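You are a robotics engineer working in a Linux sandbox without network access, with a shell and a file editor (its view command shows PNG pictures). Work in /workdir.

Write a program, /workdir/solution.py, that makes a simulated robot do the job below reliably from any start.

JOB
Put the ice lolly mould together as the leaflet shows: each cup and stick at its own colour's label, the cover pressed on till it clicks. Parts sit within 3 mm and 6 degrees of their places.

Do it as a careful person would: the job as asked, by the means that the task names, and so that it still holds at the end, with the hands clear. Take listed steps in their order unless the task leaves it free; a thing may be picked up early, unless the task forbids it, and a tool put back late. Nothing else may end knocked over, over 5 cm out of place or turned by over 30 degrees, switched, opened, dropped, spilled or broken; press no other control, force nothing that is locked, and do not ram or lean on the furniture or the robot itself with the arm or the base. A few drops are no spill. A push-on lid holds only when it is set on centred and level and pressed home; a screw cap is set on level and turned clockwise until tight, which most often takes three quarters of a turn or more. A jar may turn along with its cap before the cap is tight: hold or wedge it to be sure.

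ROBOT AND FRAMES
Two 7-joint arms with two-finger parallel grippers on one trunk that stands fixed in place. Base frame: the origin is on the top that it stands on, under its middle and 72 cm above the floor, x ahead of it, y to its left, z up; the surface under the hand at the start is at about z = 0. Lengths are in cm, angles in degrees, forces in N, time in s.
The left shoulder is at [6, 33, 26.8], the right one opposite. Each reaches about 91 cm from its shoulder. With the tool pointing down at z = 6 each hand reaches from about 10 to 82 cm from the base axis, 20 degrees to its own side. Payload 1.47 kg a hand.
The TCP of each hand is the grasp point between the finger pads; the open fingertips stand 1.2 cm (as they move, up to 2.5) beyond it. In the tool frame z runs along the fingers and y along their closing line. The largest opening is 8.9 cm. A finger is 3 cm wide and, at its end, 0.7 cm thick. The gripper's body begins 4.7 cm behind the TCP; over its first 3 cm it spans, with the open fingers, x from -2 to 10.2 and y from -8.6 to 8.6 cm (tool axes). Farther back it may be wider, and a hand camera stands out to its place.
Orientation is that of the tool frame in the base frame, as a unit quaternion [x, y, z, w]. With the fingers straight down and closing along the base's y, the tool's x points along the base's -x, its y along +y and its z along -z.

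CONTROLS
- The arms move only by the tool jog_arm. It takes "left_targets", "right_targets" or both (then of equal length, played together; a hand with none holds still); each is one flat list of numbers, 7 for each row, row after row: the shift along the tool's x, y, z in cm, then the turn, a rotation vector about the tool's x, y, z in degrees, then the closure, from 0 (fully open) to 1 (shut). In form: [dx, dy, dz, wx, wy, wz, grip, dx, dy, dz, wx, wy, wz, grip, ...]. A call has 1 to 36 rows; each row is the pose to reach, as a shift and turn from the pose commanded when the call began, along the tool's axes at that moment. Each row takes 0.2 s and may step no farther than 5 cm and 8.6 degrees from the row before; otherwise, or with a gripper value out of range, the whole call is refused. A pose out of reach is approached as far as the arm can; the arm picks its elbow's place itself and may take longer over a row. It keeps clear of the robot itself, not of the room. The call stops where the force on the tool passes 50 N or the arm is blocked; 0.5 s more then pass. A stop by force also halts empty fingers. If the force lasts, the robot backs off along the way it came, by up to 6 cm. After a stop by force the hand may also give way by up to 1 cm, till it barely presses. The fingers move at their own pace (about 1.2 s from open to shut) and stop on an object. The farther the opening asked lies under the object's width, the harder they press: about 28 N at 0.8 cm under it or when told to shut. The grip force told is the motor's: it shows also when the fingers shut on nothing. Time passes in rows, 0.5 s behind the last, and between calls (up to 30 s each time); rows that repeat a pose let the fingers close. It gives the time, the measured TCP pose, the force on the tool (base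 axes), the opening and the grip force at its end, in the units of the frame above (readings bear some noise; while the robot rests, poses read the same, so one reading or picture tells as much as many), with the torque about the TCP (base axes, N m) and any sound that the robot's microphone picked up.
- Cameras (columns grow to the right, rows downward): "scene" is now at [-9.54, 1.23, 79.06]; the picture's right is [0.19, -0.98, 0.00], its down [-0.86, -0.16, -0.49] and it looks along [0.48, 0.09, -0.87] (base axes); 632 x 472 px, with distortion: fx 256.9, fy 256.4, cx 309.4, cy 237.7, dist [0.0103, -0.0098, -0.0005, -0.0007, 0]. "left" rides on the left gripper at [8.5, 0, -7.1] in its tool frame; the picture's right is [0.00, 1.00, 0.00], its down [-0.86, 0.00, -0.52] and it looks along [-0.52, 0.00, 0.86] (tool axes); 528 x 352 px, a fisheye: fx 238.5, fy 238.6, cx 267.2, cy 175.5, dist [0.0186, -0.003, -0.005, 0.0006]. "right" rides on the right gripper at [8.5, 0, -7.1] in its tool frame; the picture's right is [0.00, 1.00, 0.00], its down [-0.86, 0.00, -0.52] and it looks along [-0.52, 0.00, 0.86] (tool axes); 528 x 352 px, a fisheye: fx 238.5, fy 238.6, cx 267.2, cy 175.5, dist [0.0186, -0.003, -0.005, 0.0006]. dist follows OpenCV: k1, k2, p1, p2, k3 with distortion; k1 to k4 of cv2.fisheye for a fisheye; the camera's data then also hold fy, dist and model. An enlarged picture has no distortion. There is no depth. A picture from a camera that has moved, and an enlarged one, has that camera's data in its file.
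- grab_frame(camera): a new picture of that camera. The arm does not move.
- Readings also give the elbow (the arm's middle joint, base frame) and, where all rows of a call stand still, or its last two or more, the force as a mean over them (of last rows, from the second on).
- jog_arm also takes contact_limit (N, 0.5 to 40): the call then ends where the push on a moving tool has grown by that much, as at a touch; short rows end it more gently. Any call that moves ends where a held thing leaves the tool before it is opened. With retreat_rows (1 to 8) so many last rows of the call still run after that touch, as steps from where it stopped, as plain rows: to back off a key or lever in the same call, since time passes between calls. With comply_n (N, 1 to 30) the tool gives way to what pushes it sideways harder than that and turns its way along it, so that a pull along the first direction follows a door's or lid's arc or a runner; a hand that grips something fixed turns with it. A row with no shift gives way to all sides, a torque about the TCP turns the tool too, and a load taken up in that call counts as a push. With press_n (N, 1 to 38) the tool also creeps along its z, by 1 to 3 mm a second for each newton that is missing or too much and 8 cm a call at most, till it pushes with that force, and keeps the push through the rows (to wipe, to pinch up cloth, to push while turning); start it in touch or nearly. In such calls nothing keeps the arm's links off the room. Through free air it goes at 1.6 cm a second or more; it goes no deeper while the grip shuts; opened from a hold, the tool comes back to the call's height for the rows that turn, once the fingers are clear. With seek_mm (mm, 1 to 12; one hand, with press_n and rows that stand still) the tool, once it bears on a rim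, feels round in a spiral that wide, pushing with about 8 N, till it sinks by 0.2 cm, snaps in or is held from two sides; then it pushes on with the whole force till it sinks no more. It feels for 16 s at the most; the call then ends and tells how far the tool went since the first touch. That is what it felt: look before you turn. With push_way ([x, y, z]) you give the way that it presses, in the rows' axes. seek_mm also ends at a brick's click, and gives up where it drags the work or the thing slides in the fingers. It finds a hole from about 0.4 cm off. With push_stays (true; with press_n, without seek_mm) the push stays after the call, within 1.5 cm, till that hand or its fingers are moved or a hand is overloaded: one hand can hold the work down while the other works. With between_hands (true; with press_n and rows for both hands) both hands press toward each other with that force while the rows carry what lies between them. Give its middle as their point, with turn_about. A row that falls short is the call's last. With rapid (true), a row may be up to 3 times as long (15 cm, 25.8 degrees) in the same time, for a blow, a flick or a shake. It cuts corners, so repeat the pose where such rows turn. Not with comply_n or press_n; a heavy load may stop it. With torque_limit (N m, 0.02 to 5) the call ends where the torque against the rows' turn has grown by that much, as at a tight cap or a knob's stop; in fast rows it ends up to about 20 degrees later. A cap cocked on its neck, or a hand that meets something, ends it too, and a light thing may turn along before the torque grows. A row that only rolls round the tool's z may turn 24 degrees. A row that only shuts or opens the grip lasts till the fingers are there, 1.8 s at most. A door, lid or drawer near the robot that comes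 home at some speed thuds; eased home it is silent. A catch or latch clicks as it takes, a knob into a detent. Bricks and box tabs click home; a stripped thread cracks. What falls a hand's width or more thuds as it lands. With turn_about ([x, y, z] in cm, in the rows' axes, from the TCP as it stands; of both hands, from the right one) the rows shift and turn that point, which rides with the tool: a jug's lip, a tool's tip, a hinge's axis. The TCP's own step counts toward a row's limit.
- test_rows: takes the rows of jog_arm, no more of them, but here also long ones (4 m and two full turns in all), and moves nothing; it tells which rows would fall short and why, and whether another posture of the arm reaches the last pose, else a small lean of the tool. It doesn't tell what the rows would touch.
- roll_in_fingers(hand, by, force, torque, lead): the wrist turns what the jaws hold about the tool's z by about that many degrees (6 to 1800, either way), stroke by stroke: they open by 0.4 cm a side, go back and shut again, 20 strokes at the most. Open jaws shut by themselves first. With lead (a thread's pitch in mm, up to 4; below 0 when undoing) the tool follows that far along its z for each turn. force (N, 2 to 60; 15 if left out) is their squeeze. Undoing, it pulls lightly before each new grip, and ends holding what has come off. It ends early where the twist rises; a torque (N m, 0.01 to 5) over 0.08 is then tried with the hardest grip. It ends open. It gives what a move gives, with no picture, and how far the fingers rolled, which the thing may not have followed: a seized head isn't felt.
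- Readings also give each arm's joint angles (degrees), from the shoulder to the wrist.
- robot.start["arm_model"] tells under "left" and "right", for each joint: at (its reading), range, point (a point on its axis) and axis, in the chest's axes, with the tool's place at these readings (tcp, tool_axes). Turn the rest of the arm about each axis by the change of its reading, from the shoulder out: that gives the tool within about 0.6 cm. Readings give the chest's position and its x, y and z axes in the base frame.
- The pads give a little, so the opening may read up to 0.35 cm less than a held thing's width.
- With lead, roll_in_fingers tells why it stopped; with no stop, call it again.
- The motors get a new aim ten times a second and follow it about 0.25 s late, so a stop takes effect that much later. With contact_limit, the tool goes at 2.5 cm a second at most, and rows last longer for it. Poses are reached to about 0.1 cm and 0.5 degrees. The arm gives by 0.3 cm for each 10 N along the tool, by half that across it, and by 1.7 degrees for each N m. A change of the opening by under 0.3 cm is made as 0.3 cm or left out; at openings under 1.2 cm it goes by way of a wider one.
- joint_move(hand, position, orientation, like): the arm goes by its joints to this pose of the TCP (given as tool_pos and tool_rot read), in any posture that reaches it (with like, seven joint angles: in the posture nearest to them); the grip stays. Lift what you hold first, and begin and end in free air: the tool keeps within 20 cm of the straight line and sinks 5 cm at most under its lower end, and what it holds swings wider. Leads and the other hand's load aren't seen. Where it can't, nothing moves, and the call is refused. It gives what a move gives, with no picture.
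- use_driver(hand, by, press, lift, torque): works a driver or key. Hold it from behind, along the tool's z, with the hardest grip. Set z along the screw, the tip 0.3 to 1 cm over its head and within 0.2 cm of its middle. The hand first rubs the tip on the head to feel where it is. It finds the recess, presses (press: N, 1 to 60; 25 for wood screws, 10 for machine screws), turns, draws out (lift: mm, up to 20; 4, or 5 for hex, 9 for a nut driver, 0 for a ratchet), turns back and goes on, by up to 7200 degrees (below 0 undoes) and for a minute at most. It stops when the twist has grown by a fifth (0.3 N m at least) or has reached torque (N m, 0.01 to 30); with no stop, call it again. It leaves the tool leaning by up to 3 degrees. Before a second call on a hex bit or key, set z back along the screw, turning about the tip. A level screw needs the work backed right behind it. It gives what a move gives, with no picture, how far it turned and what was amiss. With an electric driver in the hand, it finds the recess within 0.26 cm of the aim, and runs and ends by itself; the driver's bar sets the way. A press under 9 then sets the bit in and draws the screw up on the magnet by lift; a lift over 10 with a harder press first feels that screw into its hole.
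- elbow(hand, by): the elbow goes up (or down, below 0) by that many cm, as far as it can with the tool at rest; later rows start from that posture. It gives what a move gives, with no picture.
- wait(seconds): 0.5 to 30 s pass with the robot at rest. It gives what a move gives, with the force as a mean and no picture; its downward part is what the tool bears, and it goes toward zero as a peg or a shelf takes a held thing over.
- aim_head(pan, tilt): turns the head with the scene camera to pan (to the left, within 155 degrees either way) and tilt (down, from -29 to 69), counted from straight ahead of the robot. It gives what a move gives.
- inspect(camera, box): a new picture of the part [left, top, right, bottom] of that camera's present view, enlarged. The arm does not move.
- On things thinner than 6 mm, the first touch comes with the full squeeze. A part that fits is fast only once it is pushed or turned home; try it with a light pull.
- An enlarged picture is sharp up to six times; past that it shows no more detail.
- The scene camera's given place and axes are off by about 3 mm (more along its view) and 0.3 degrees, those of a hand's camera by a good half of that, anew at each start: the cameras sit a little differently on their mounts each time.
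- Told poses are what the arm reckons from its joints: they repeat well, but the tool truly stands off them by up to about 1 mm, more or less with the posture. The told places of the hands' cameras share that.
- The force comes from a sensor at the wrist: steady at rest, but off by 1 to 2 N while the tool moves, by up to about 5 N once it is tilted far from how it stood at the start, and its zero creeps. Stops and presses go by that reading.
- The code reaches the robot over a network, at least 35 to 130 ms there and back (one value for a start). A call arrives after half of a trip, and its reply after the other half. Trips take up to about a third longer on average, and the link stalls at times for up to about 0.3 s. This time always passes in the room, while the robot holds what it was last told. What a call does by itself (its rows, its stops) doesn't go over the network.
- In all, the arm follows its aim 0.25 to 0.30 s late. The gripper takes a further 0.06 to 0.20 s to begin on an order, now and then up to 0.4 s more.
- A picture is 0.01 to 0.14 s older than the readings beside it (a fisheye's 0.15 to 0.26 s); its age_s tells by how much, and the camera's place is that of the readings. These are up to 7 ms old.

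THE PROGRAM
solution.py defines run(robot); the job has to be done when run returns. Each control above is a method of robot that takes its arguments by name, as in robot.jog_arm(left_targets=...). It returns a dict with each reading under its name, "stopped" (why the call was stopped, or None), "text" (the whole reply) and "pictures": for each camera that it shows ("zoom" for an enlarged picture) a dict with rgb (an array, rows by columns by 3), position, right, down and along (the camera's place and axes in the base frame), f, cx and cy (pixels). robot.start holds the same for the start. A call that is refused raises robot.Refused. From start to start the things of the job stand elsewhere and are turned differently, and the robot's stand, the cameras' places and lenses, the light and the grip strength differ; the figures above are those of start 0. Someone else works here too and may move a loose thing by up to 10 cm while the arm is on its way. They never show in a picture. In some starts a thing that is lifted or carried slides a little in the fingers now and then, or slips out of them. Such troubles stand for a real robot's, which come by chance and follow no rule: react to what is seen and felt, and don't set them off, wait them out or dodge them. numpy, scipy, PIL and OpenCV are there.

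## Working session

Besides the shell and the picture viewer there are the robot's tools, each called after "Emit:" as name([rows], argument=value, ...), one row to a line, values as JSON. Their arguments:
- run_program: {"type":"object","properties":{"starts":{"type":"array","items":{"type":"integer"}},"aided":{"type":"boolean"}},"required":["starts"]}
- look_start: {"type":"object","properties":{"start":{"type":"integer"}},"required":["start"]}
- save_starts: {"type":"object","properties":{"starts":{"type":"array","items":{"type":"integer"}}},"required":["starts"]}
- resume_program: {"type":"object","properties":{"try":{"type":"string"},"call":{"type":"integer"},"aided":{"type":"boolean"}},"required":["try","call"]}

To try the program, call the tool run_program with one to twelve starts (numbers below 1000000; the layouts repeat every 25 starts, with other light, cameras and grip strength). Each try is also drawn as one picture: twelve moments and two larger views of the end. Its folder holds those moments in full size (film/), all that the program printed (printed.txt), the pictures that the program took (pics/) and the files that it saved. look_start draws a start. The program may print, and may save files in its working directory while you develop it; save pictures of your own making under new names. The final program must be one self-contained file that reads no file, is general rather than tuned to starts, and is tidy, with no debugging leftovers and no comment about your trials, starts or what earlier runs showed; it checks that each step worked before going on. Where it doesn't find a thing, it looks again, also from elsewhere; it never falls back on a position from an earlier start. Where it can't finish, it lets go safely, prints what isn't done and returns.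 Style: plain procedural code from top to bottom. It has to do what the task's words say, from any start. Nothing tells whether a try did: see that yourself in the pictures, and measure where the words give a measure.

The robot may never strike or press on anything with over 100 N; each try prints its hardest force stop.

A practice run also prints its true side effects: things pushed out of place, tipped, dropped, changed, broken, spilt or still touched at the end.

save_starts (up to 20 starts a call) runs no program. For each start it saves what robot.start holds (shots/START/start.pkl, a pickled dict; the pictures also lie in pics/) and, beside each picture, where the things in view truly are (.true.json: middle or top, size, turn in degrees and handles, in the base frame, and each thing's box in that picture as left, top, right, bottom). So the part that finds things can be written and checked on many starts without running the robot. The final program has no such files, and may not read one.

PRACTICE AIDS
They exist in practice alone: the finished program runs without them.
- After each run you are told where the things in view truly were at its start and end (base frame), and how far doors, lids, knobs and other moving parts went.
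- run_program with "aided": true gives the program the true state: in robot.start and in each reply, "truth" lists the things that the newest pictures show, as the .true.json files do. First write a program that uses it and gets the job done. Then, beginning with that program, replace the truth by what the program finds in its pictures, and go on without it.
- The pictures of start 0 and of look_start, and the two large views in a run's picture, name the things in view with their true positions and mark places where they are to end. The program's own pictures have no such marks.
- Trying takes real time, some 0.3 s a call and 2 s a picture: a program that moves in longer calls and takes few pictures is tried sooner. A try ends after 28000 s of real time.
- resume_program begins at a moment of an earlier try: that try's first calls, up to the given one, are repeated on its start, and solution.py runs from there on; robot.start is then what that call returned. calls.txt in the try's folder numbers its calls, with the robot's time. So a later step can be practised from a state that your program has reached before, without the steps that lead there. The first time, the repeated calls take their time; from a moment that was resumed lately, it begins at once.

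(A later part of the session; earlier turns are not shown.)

```bash
cd /workdir && md5sum solution.py; sed -n 135,250p runs/036_start1041/calls.txt | paste -sd' ' | fold -w 220; ls runs/036_start1041/pics | grep png | sed -n 38,120p | paste -sd' '
```

```text
bfe56feded9d1424a37737dd16178952  solution.py
135 330.0 s jog_arm 136 330.0 s inspect 137 331.1 s jog_arm 138 333.6 s jog_arm 139 335.3 s jog_arm 140 338.1 s jog_arm 141 344.8 s joint_move 142 346.2 s joint_move 143 346.3 s inspect 144 346.5 s grab_frame 145 349.0 s
 jog_arm 146 351.6 s jog_arm 147 351.7 s inspect 148 353.4 s jog_arm 149 358.7 s jog_arm 150 360.3 s jog_arm 151 361.6 s jog_arm 152 361.7 s inspect 153 380.4 s joint_move 154 382.1 s joint_move 155 383.7 s joint_move 15
6 388.5 s inspect 157 388.6 s inspect 158 388.7 s inspect 159 403.2 s joint_move 160 404.3 s joint_move 161 405.9 s joint_move 162 407.1 s joint_move 163 407.2 s grab_frame 164 415.5 s joint_move 165 417.4 s joint_move 1
66 417.5 s grab_frame 167 431.6 s joint_move 168 433.1 s joint_move 169 434.3 s joint_move 170 435.8 s joint_move 171 437.4 s joint_move 172 439.1 s joint_move 173 440.3 s jog_arm 174 440.4 s grab_frame 175 442.9 s jog_a
rm 176 445.8 s jog_arm 177 445.9 s inspect 178 446.9 s jog_arm 179 449.0 s jog_arm 180 450.2 s jog_arm 181 451.8 s jog_arm 182 453.5 s joint_move 183 455.6 s joint_move 184 457.7 s joint_move 185 459.1 s joint_move 186 4
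61.3 s joint_move 187 462.7 s joint_move 188 464.2 s joint_move 189 465.6 s joint_move 190 471.3 s inspect 191 471.4 s inspect 192 471.5 s inspect 193 489.4 s joint_move 194 492.2 s joint_move 195 492.3 s grab_frame 196 
507.7 s joint_move 197 509.4 s joint_move 198 509.5 s inspect 199 509.6 s inspect 200 509.7 s inspect 201 539.8 s inspect 202 539.9 s inspect 203 540.0 s inspect 204 569.0 s inspect 205 569.1 s inspect 206 569.2 s inspec
t 207 597.7 s inspect 208 597.8 s inspect 209 598.0 s inspect 210 622.9 s inspect 211 622.9 s inspect 212 623.0 s inspect 213 643.6 s inspect 214 643.7 s inspect 215 643.8 s inspect 216 668.3 s inspect 217 668.4 s inspec
t 218 668.5 s inspect 219 691.5 s inspect 220 691.6 s inspect 221 691.7 s inspect 222 714.6 s inspect 223 714.8 s inspect 224 714.8 s inspect 225 730.2 s joint_move 226 731.8 s joint_move 227 731.9 s grab_frame 228 740.9
 s joint_move 229 742.5 s joint_move 230 747.7 s inspect 231 747.8 s inspect 232 747.9 s inspect 233 773.1 s inspect 234 773.2 s inspect 235 773.3 s inspect 236 794.1 s inspect 237 794.2 s inspect 238 794.3 s inspect 239
 824.4 s inspect 240 824.5 s inspect 241 824.6 s inspect 242 834.3 s joint_move 243 834.4 s grab_frame 244 841.8 s joint_move 245 844.2 s joint_move 246 844.3 s grab_frame 247 856.8 s joint_move 248 859.2 s joint_move
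135_left.png 136_zoom.png 156_zoom.png 157_zoom.png 158_zoom.png 162_left.png 165_left.png 167_zoom.png 175_zoom.png 176_left.png 180_zoom.png 185_zoom.png 190_zoom.png 191_zoom.png 192_zoom.png 198_right.png 201_left.png 210_left.png 213_zoom.png 227_zoom.png 228_zoom.png 229_zoom.png 233_left.png 236_zoom.png 237_zoom.png 238_zoom.png 239_zoom.png 241_zoom.png 242_zoom.png 243_zoom.png 245_zoom.png 246_zoom.png 247_zoom.png 248_zoom.png 249_zoom.png 250_zoom.png 252_zoom.png 253_zoom.png 254_zoom.png 255_zoom.png 256_zoom.png 257_zoom.png 259_zoom.png 260_zoom.png 261_zoom.png 262_zoom.png 263_zoom.png 264_zoom.png 266_zoom.png 267_zoom.png 270_left.png 273_zoom.png 274_zoom.png 275_zoom.png 276_zoom.png 278_zoom.png 279_zoom.png 280_zoom.png 281_zoom.png 282_zoom.png 283_zoom.png 285_zoom.png 286_zoom.png 288_right.png 291_left.png
```

View /workdir/runs/036_start1041/film.png

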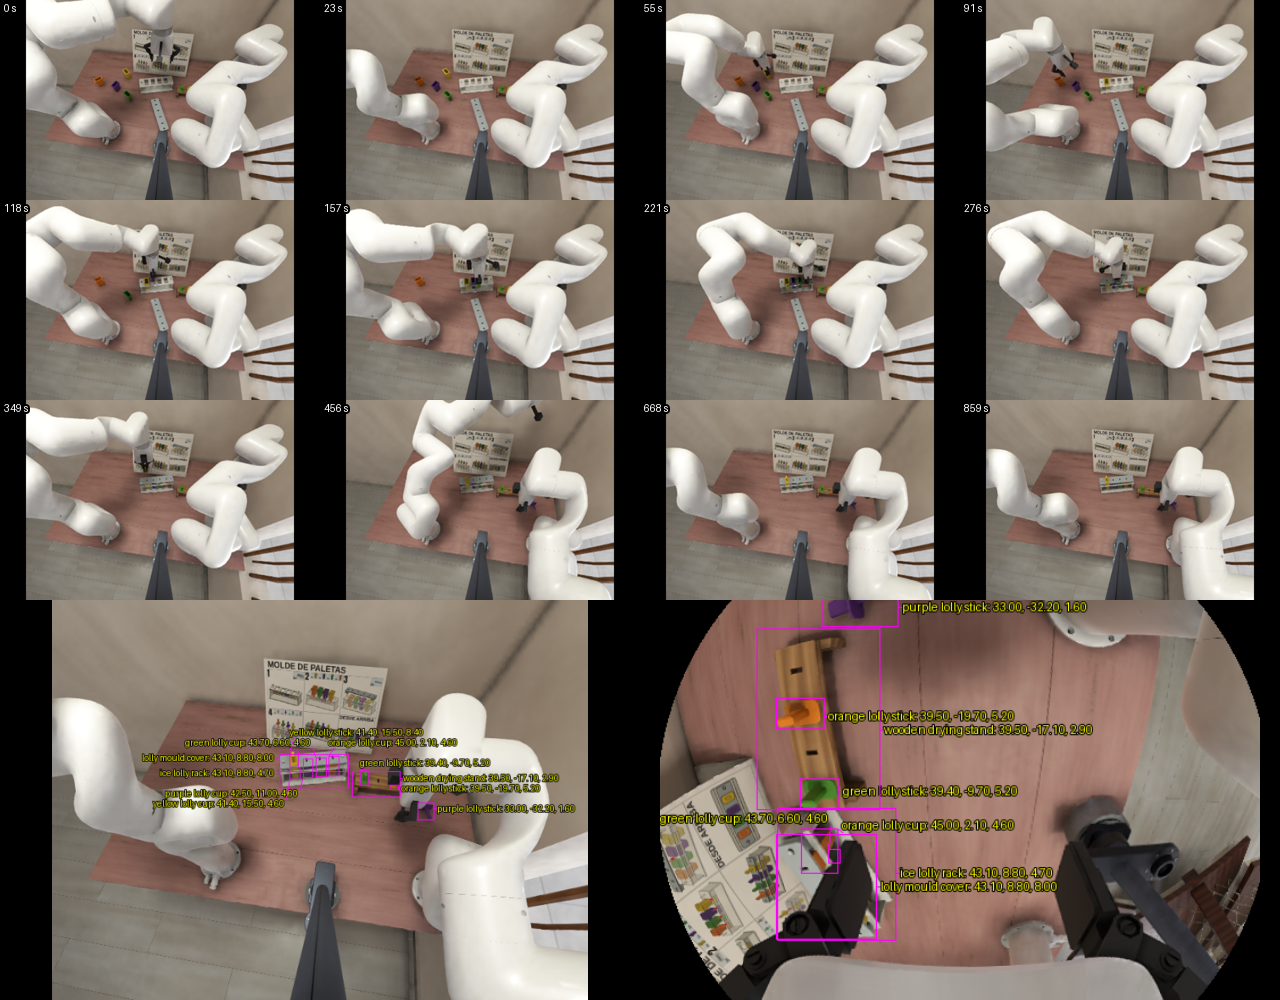

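```bash
cd /workdir; ls; md5sum solution.py; ls runs | tail -20; cat src/p4_arms.py
```

```text
build.sh
pics
runs
shots
solution.py
src
src_015
src_016
src_023
src_024
src_026
src_028
src_029
src_030
src_032
src_034
start0
tmp
bfe56feded9d1424a37737dd16178952  solution.py
035_start1029
035_start1030
035_start1031
035_start1032
035_start1033
035_start1034
035_start1035
036_start1036
036_start1037
036_start1038
036_start1039
036_start1040
036_start1041
036_start1042
036_start1043
036_start1044
036_start1045
036_start1046
036_start1047
037_start1048

# ---------------------------------------------------------------- what is known

HANDS = ('left', 'right')
rig = {}      # the robot, the model of each arm, the table and the closure last asked of each hand
now = {}      # the newest readings
things = {}   # the pose of each thing that has been found and is not held, by name
places = {}   # where each part belongs, in the rack's frame
mounted = []  # the parts that have been put there
loads = {}    # for a hand that holds a part: the part's name and its pose in the tool frame
lost = set()  # the things that are no longer where they were last seen
askew = set()  # the parts that do not rest flat on the table
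misses = []   # the poses of the tool at which a grip has failed
sounds = []   # what the microphone has picked up


class Setback(Exception):
    """A step has not worked."""


class Blocked(Setback):
    """An arm cannot go where it should, and has stayed where it was."""


def kind_of(name):
    return name.split()[-1]


def colour_of(name):
    return name.split()[0] if ' ' in name else None


def other(hand):
    return HANDS[hand == 'left']


def tool(hand):
    pose = shift(*now[hand + '_tool_pos'])
    pose[:3, :3] = Rotation.from_quat(now[hand + '_tool_rot']).as_matrix()
    return pose


def joints(hand):
    return np.array(now[hand + '_joint angles'], float)


def width(hand):
    return now[hand + '_grip_width']


# ---------------------------------------------------------------- the arms and the room they need

# The right arm as rods (link, from, to, radius), measured from the shoulder with the joints at FOLDED.
# The left arm is its mirror image.
FOLDED = np.array([0, 0, 0, 180, 0, 0, 0.0])
RODS = ((0, (0, -1.5, 0), (0, 5, 0), 5.0), (1, (0, 8.5, 0), (0, 8.5, 9), 5.0), (1, (0, 8.5, 9), (0, 0, 15), 5.0),
        (2, (0, 0, 15), (0, 0, 23), 4.7), (2, (5.2, 2, 29.3), (5.2, -7.5, 29.3), 4.6),
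        (3, (5.2, -8, 29.3), (13, -8, 19), 4.5), (3, (13, -8, 19), (13, 2, 17), 4.5),
        (4, (13, 0, 17), (13, 0, 7), 4.5), (4, (13, -4.5, 4), (13, -4.5, -5), 3.9),
        (5, (13, 1.5, -5), (20.6, 0, -3.5), 4.1), (5, (20.6, 0, -3.5), (20.6, 0, -13), 4.1))
MAST = (((0, 0, 1), (0, 0, 3), 6.5), ((-9, 0, 9), (5.5, 0, 9), 3.6), ((-1, 0, 11), (-16, 0, 72), 3.8),
        ((-16, 0, 76), (-11, 0, 80), 8.0))
ARM_ROOM, HAND_ROOM, WAY_ROOM = 1.5, 0.5, 1.2
ELBOW_STRETCH = 30.0  # near a straight elbow the arm does not keep to a posture
WRIST_FOLD = 146.0  # if the wrist folds farther, the hand's camera may touch the forearm
LOOSE_TOP = 10.0  # nothing that may be moved about stands higher
# The walls stand this far off the table; the side wall gives way to a barred window behind its jamb.
WALL, JAMB, BARS = 0.0, -61.0, 7.0


def beads(start, end, radius):
    """A rod as a row of spheres: x, y, z and radius."""
    count = 2 + int(np.linalg.norm(np.subtract(end, start)) / radius)
    return np.linspace([*start, radius], [*end, radius], count)


def hand_spheres(opening):
    tip, gap = tip_reach(opening), opening / 2
    finger = [(x, gap + 0.35, tip - back, 0.35) for x in (-1.25, 0, 1.25) for back in (0.35, 1.5, 2.7, 3.85)]
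    finger += [(0, gap + 0.8, tip - 1.5, 0.65), (0, gap + 0.8, tip - 2.7, 0.65), (0, gap + 1.3, tip - 4.4, 1.4)]
    side = [(0, gap + 2.8, tip - 6.3, 1.5), (0, gap / 2 + 3.6, -6.8, 1.7), (0, 1.7, -6.8, 2.6), (0, 1.3, -10, 3.2)]
    middle = [(0, 0, -13, 4.0), (-3.8, 0, -9.8, 2.4), (9.5, 0, -8, 2.4), (6, 0, -10.5, 1.5)]
    half = np.vstack([finger, np.add(side, [0, 0, 0, HAND_ROOM])])
    return np.vstack([half, half * [1, -1, 1, 1], np.add(middle, [0, 0, 0, HAND_ROOM])])


def links(arm, angles):
    """For each row of joint angles, the poses of the seven links and of the tool."""
    pose, poses = np.eye(4), []
    for j in range(7):
        step = np.tile(np.eye(4), (len(angles), 1, 1))
        turns = np.outer(angles[:, j] - arm['at'][j], arm['axis'][j])
        step[:, :3, :3] = Rotation.from_rotvec(turns, degrees=True).as_matrix()
        step[:, :3, 3] = arm['point'][j] - step[:, :3, :3] @ arm['point'][j]
        pose = pose @ step
        poses.append(pose)
    return np.stack(poses + [pose @ arm['tool']], 1)


def model_arm(hand):
    model, chest = now['arm_model'][hand], shift(*now['chest position'])
    chest[:3, :3] = np.transpose(now['chest axes'])
    axes = np.array(model['axis']) @ chest[:3, :3].T
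    arm = {'at': np.array(model['at']), 'range': np.array(model['range']), 'point': carry(chest, model['point']),
           'axis': axes / np.linalg.norm(axes, axis=1, keepdims=True), 'tool': tool(hand),
           'side': np.sign(axes[0, 2]), 'link': [], 'spheres': []}
    arm['range'][3, 0], arm['range'][5, 1] = ELBOW_STRETCH, WRIST_FOLD
    folded = inverse(links(arm, FOLDED[None])[0]) @ shift(*arm['point'][0])
    for link, start, end, radius in RODS:
        for sphere in beads(start, end, radius + ARM_ROOM):
            arm['link'].append(link)
            arm['spheres'].append([*carry(folded[link], sphere[:3] * [1, arm['side'], 1]), sphere[3]])
    return arm


def filling(name, pose):
    """Points all through a part that is at this pose."""
    return np.vstack([carry(pose @ centre, list(itertools.product(*[np.linspace(-h, h, 2 + int(h / 1.5)) for h in half])))
                      for centre, half in SHAPES[kind_of(name)]['blocks']])


def spheres(hand, angles, opening, load=None):
    """For each row of joint angles, the centres of spheres that fill the arm and its load; their radii and links."""
    arm, points = rig[hand], filling(*load) if load else np.zeros((0, 3))
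    local = np.vstack([arm['spheres'], hand_spheres(opening), np.column_stack([points, np.zeros(len(points))])])
    link = np.array(arm['link'] + [7] * (len(local) - len(arm['link'])))
    poses = links(arm, angles)[:, link]
    return np.einsum('nsij,sj->nsi', poses[..., :3, :3], local[:, :3]) + poses[..., :3, 3], local[:, 3], link


def gaps_to(points, names):
    """How far points are from the nearest of these things."""
    gaps = np.full(points.shape[:-1], np.inf)
    for name in names:
        for centre, half in SHAPES[kind_of(name)]['blocks']:
            beyond = np.abs(carry(inverse(things[name] @ centre), points)) - half
            gaps = np.minimum(gaps, np.linalg.norm(np.maximum(beyond, 0), axis=-1) + np.minimum(beyond.max(-1), 0))
    return gaps


def clearance(hand, angles, opening, load=None, target=None, mate=None, floor=0.0):
    """For each row of joint angles, the room that is left round the arm, and round the hand with its load.

    The thing named `target` does not count. `mate` holds the postures of the other arm, if not its present one.
    """
    centres, radii, link = spheres(hand, angles, opening, load)
    x, y, z = np.moveaxis(carry(inverse(rig['table']), centres), -1, 0)
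    gaps = np.min([z - floor, WALL - x, y + BARS, np.hypot(np.maximum(JAMB - x, 0), np.maximum(y + WALL, 0))], 0)
    low = z - radii < 33
    gaps[low] = np.minimum(gaps[low], gaps_to(centres[low], things.keys() - {target}))
    fixed = [beads(*carry(turn(z=now['head pan, tilt'][0]), rod[:2]), rod[2]) for rod in MAST]
    for shoulder in (rig[side]['point'][0] for side in HANDS):
        fixed += [beads(shoulder * [1, 1, 0], shoulder, 6.9), [[*shoulder[:2], 0, 7.8], [*shoulder, 7.5]]]
    for posture in [joints(other(hand))] if mate is None else mate:
        balls, sizes, _ = spheres(other(hand), posture[None], width(other(hand)), loads.get(other(hand)))
        fixed.append(np.column_stack([balls[0], sizes]))
    fixed = np.vstack(fixed)
    for k in np.flatnonzero(link >= 1):
        others = fixed if link[k] >= 3 else fixed[np.linalg.norm(fixed[:, :2] - rig[hand]['point'][0, :2], axis=1) > 1]
        gaps[:, k] = np.minimum(gaps[:, k], (cdist(centres[:, k], others[:, :3]) - others[:, 3]).min(1))
    upper, lower = link <= 2, link >= 5
    between = np.linalg.norm(centres[:, lower, None] - centres[:, None, upper], axis=-1) - radii[upper] + ARM_ROOM
    gaps[:, lower] = np.minimum(gaps[:, lower], between.min(2))
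    gaps -= radii
    return gaps[:, link < 7].min(1), gaps[:, link == 7].min(1)


def solve(arm, angles, goals, rounds):
    """Leads each row of joint angles to its goal for the tool; also tells which got there within their ranges."""
    for _ in range(rounds):
        poses = links(arm, angles)
        tips = poses[:, 7, :3, 3]
        twist = Rotation.from_matrix(goals[:, :3, :3] @ poses[:, 7, :3, :3].transpose(0, 2, 1)).as_rotvec()
        error = np.hstack([(goals[:, :3, 3] - tips) / 30, twist])
        axes = np.einsum('njab,jb->nja', poses[:, :7, :3, :3], arm['axis'])
        points = np.einsum('njab,jb->nja', poses[:, :7, :3, :3], arm['point']) + poses[:, :7, :3, 3]
        rates = np.concatenate([np.cross(axes, tips[:, None] - points) / 30, axes], 2)
        step = (rates @ np.linalg.solve(rates.transpose(0, 2, 1) @ rates + 1e-3 * np.eye(6), error[..., None]))[..., 0]
        angles = angles + np.degrees(step / np.maximum(1, np.abs(step).max(1, keepdims=True) / 0.5))
        angles[:, 6] = (angles[:, 6] + 180) % 360 - 180
    low, high = arm['range'].T + [[8, 4, 8, 8, 8, 6, 10], [-8, -4, -8, -2, -8, -6, -10]]
    return angles, ((low < angles) & (angles < high)).all(1) & (np.abs(error).max(1) < 1e-3)


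def rate_ways(hand, ways, opening, load=None, target=None, mate=None, tries=30):
    """Finds postures for each way, which is a row of tool poses to be passed in straight lines.

    Gives the cost of each way (infinite where it is blocked or out of reach) and the joint angles at its poses.
    Where a way leads down, the load is meant to touch and does not count. After setbacks chance has a part in
    the costs, so that a new attempt goes about it differently.
    """
    arm, ways, random = rig[hand], np.array(ways), rig['random']
    goals = np.repeat(ways, tries, 0)
    wrists = goals[:, 0, :3, 3] - 20 * goals[:, 0, :3, 2] - arm['point'][0]
    seeds = np.tile([0, -10, 0, 120, 0, 70, 0.0], (len(goals), 1))
    seeds[2::6, 3:6], seeds[5::6, 3:6] = (150, 160, -60), (150, -160, -60)
    wild = np.tile(np.linspace(0, 1.4, tries), len(ways))[:, None]
    swivel = 45 * wild * random.normal(size=(len(goals), 1))
    seeds += swivel * [1, 0, -1, 0, 0, 0, 0] + wild * random.normal(size=seeds.shape) * [15, 20, 15, 10, 30, 15, 90]
    seeds[:, 0] += arm['side'] * heading(wrists.T)
    seeds[1::tries] = joints(hand)
    angles, good = solve(arm, seeds, goals[:, 0], 25)
    costs = (np.abs(angles - joints(hand)) @ [2, 2, 2, 1, 1, 1, 0.5] + np.abs(angles) @ [0, 0, 1, 0, 2, 0, 0]) / 100
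    rows, room = np.flatnonzero(good), np.full(len(goals), 4.0)
    postures = np.repeat(angles[:, None], ways.shape[1], 1)
    for k in range(ways.shape[1]):
        if len(rows):
            before = postures[rows, max(k - 1, 0)]
            postures[rows, k], good = solve(arm, before, goals[rows, k], 6)
            aloft = ways[0, k, 2, 3] > ways[0, 0, 2, 3] - 1
            arm_room, hand_room = clearance(hand, postures[rows, k], opening, load if aloft else None, target, mate)
            room[rows] = np.minimum(room[rows], np.minimum(arm_room, 2 * hand_room + 1))
            rows = rows[good & (np.abs(postures[rows, k] - before).max(1) < 45) & (arm_room > 0) & (hand_room > 0.05)]
    costs = np.where(np.isin(np.arange(len(goals)), rows), costs + 4 - room, np.inf).reshape(len(ways), tries)
    costs += 1.5 * rig['setbacks'] * (random.uniform(size=costs.shape) + 2 * random.uniform(size=(len(ways), 1)))
    return costs.min(1), postures[costs.argmin(1) + tries * np.arange(len(ways))]


def is_free(hand, goal, target):
    """Whether there is room for the hand at a pose that it is to reach in a straight line."""
    angles, _ = solve(rig[hand], joints(hand)[None], goal[None], 12)
    return min(clearance(hand, angles, width(hand), None, target))[0] > -0.3


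def line(start, end, count=4):
    """Poses from one to another, for poses that are turned alike."""
    return list(np.linspace(start, end, count))


def route(hand, goal):
    """Postures between which the joints can move in straight lines from the present one to `goal`; a load stays low."""
    limits, random, ends = (rig[hand]['range'] + [10, -10]).T, rig['random'], np.array([joints(hand), goal])
    ceiling = 45 + 8 * rig['setbacks'] if hand in loads else np.inf

    def room(angles):
        """The room round the arm, round the hand and under the ceiling. A hand that is high up strays farther."""
        arm_room, hand_room = clearance(hand, angles, width(hand), loads.get(hand), floor=LOOSE_TOP)
        height = links(rig[hand], angles)[:, 7, 2, 3]
        return np.column_stack([arm_room, hand_room - np.clip((height - 35) / 5, 0, 3), ceiling - height])

    def free_part(a, b):
        angles = np.linspace(a, b, 2 + int(np.abs(b - a) @ [1, 1, 0.7, 0.7, 0.4, 0.4, 0.2] / 2.5))
        needed = np.minimum((end_room - 0.1 + 0.03 * cdist(angles, ends)[..., None]).min(1), WAY_ROOM)
        for k in range(0, len(angles), 25):
            free = (room(angles[k:k + 25]) >= needed[k:k + 25]).all(1)
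            if not free.all():
                return angles[max(k + np.argmin(free) - 3, 0)], False
        return b, True

    end_room, trees = room(ends), [[end] for end in ends[:, None]]
    for attempt in range(400):
        aim = ends[1]
        if attempt:
            aim = ends[0] + random.uniform(size=7 if attempt % 3 == 0 else 1) * (ends[1] - ends[0])
            aim = np.clip(aim + random.uniform(3, min(10 + attempt, 60)) * random.normal(size=7), *limits)
        for tree in trees[::-1 if attempt % 2 else 1]:
            branch = min(tree, key=lambda branch: np.linalg.norm(branch[-1] - aim))
            aim, arrived = free_part(branch[-1], aim)
            tree.append(np.vstack([branch, aim]))
        if arrived:
            rest, stops = list(trees[0][-1][1:]) + list(trees[1][-1][-2::-1]), [ends[0]]
            while rest:
                k = next((k for k in range(len(rest) - 1, 0, -1) if free_part(stops[-1], rest[k])[1]), 0)
                stops, rest = stops + [rest[k]], rest[k + 1:]
            return stops
    raise Blocked(f'the {hand} arm finds no free way')


# ---------------------------------------------------------------- moving


def call(control, **arguments):
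    try:
        reply = getattr(rig['robot'], control)(**arguments)
    except rig['robot'].Refused as refusal:
        raise Blocked(f'{control} was refused: {refusal}') from None
    now.update(reply)
    sounds.extend(line for line in reply['text'].splitlines() if line.startswith('heard'))
    return reply


def is_holding(hand, across):
    return max(across - 0.45, across / 2) < width(hand)


def check_loads():
    for hand, (name, pose) in list(loads.items()):
        if not is_holding(hand, rig[hand]['holding']):
            del loads[hand]
            things[name] = shift(*(tool(hand) @ pose)[:2, 3])
            lost.add(name)
            raise Setback(f'the {name} has slipped out of the fingers')


def swing(hand, angles, halvings=2):
    """Moves the joints straight to a posture; in two halves, if the whole is refused."""
    pose = links(rig[hand], angles[None])[0, 7]
    try:
        reply = call('joint_move', hand=hand, position=pose[:3, 3].tolist(), like=angles.tolist(),
                     orientation=Rotation.from_matrix(pose[:3, :3]).as_quat().tolist())
    except Blocked:
        if not halvings:
            raise
        for part_way in ((joints(hand) + angles) / 2, angles):
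            swing(hand, part_way, halvings - 1)
        return
    rig[hand]['aim'] = tool(hand) if reply['stopped'] else pose
    check_loads()
    if reply['stopped'] or apart(tool(hand), pose)[0] > 1:
        raise Setback(f'the {hand} arm was stopped on its way: {reply["stopped"]}')


def travel(hand, goal, replans=3):
    """Follows a route in short swings; seeks a new one if the arm takes another posture than it was asked to."""
    stops, postures = route(hand, goal), []
    for start, end in zip(stops, stops[1:]):
        count = 1 + int((np.abs(end - start) / [45, 45, 45, 45, 40, 35, 180]).max())
        postures += list(np.linspace(start, end, count + 1)[1:])
    while postures:
        angles = postures.pop(0)
        swing(hand, angles)
        if postures and replans and np.abs(joints(hand) - angles).max() > 15:
            return travel(hand, goal, replans - 1)


def slide(hand, goal, pace=2.0, **limits):
    """Moves the tool in a straight line, by `pace` for each row."""
    step = inverse(rig[hand]['aim']) @ goal
    move = np.r_[step[:3, 3], turn_of(step)]
    count = min(1 + int(max(np.linalg.norm(move[:3]) / pace, np.linalg.norm(move[3:]) / 5)), 36)
    rows = [[*move * (k + 1) / count, rig[hand]['closure']] for k in range(count)]
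    reply = call('jog_arm', **{hand + '_targets': np.ravel(rows).tolist()}, **limits)
    rig[hand]['aim'] = tool(hand) if reply['stopped'] or apart(tool(hand), goal)[0] > 0.5 else goal
    check_loads()
    return reply


def set_opening(hand, opening):
    rig[hand]['closure'] = float(np.clip(1 - opening / OPEN, 0, 1))
    call('jog_arm', **{hand + '_targets': [0, 0, 0, 0, 0, 0, rig[hand]['closure']] * 2})


def rise(hand, height=14.0):
    """Lifts a hand straight up until its fingertips and what it holds are at least this high."""
    centres, radii, link = spheres(hand, joints(hand)[None], width(hand), loads.get(hand))
    lacking = height - (centres[0, :, 2] - radii)[link == 7].min()
    if lacking > 0.5:
        slide(hand, shift(z=lacking) @ tool(hand))


def park(hand, mate=()):
    """Raises an arm on its own side, where it hides nothing and leaves room for these postures of the other."""
    options = np.array([[pan, lean, 0, 40, 0, 135, roll] for pan in range(-140, 141, 10)
                        for lean in (-24, -10) for roll in (np.clip(joints(hand)[6], -150, 150), -90, 0, 90)], float)
    costs = 1 + np.abs(options - joints(hand)).sum(1) / 100
    if tool(hand)[2, 3] > 55:
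        options, costs = np.vstack([joints(hand), options]), np.r_[0, costs]
    room = np.minimum(*clearance(hand, options, width(hand), loads.get(hand), mate=[joints(other(hand)), *mate]))
    best = options[np.argmin(costs + np.abs(options[:, 0] + 25) / 30 - 4 * np.minimum(room, 2.5))]
    if np.abs(best - joints(hand)).max() > 12:
        rise(hand)
        travel(hand, best)


def park_empty_hands():
    """Parks the lower hand first, as it may be in the other's way."""
    for hand in sorted(HANDS, key=lambda hand: tool(hand)[2, 3]):
        if hand not in loads:
            with contextlib.suppress(Blocked):
                park(hand)


def best_way(hand, ways, opening, load=None, target=None, mate=None):
    """Of several ways, the cheapest: its cost, its number and the joint angles at its poses."""
    costs, postures = rate_ways(hand, ways, opening, load, target, mate)
    best = int(np.argmin(costs))
    return costs[best], best, postures[best]


def start_way(hand, ways, opening, target=None, extra=0.0):
    """Parks the other arm and goes to the start of the best of these ways; gives its number, or None."""
    for mate in ([], None):
        costs, postures = rate_ways(hand, ways, opening, loads.get(hand), target, mate)
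        best = int(np.argmin(costs + extra))
        if not np.isfinite(costs[best]):
            return None
        if mate is not None and other(hand) not in loads:
            with contextlib.suppress(Blocked):
                park(other(hand), postures[best])
    travel(hand, postures[best, 0])
    return best
```

```bash
cd /workdir; ls runs/036_start1041; cat runs/036_start1041/printed.txt; head -80 runs/036_start1041/calls.txt
```

```text
calls.txt
film
film.png
pics
printed.txt
solution.py
Trying again: there was no room to grip the yellow stick.
Trying again: there was no room to grip the purple stick.
Trying again: the fingers met something on their way to the purple stick.
Trying again: there was no room to grip the purple stick.
Trying again: the right arm finds no free way.
Trying again: the right arm finds no free way.
Trying again: the right arm finds no free way.
Trying again: the right arm finds no free way.
Trying again: the right arm finds no free way.
Trying again: the right arm finds no free way.
Trying again: the right arm finds no free way.
Trying again: the right arm finds no free way.
Trying again: there was no room to grip the purple stick.
Trying again: the right arm finds no free way.
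Trying again: the right arm finds no free way.
Trying again: the right arm finds no free way.
Giving up: there was no room to grip the purple stick. Not in place: purple stick, green stick, orange stick
1 7.3 s joint_move
2 8.9 s joint_move
3 8.9 s grab_frame
4 13.9 s inspect
5 14.0 s inspect
6 14.1 s inspect
7 23.0 s inspect
8 30.6 s joint_move
9 32.5 s joint_move
10 34.4 s joint_move
11 34.5 s grab_frame
12 35.7 s inspect
13 44.6 s joint_move
14 46.1 s jog_arm
15 46.2 s grab_frame
16 50.1 s jog_arm
17 50.2 s inspect
18 51.4 s jog_arm
19 53.8 s jog_arm
20 55.5 s jog_arm
21 57.7 s jog_arm
22 64.8 s joint_move
23 64.8 s inspect
24 65.1 s grab_frame
25 68.5 s jog_arm
26 71.3 s jog_arm
27 71.4 s inspect
28 72.7 s jog_arm
29 79.3 s jog_arm
30 80.8 s jog_arm
31 82.2 s jog_arm
32 82.3 s inspect
33 91.3 s joint_move
34 92.3 s jog_arm
35 92.4 s grab_frame
36 95.7 s jog_arm
37 95.8 s inspect
38 96.9 s jog_arm
39 99.5 s jog_arm
40 101.2 s jog_arm
41 103.4 s jog_arm
42 110.7 s joint_move
43 112.5 s joint_move
44 112.6 s inspect
45 112.9 s grab_frame
46 115.5 s jog_arm
47 118.3 s jog_arm
48 118.4 s inspect
49 119.7 s jog_arm
50 126.4 s jog_arm
51 127.9 s jog_arm
52 129.5 s jog_arm
53 129.6 s inspect
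54 137.9 s joint_move
55 138.9 s jog_arm
56 139.0 s grab_frame
57 141.7 s jog_arm
58 141.8 s inspect
59 142.9 s jog_arm
60 145.6 s jog_arm
61 147.2 s jog_arm
62 149.5 s jog_arm
63 156.6 s joint_move
64 156.7 s inspect
65 157.0 s grab_frame
66 159.8 s jog_arm
67 162.6 s jog_arm
68 162.7 s inspect
69 164.0 s jog_arm
70 170.5 s jog_arm
71 172.2 s jog_arm
72 173.6 s jog_arm
73 173.7 s inspect
74 182.3 s joint_move
75 183.8 s joint_move
76 185.6 s jog_arm
77 185.7 s grab_frame
78 188.2 s jog_arm
79 188.3 s inspect
80 189.4 s jog_arm
```

Emit:
save_starts(starts=[1041,16,41,1016])

```text
shots/1041: start.pkl, pics/000_scene.true.json, pics/000_right.true.json, pics/000_left.true.json
shots/16: start.pkl, pics/000_scene.true.json, pics/000_right.true.json, pics/000_left.true.json
shots/41: start.pkl, pics/000_scene.true.json, pics/000_right.true.json, pics/000_left.true.json
shots/1016: start.pkl, pics/000_scene.true.json, pics/000_right.true.json, pics/000_left.true.json
```

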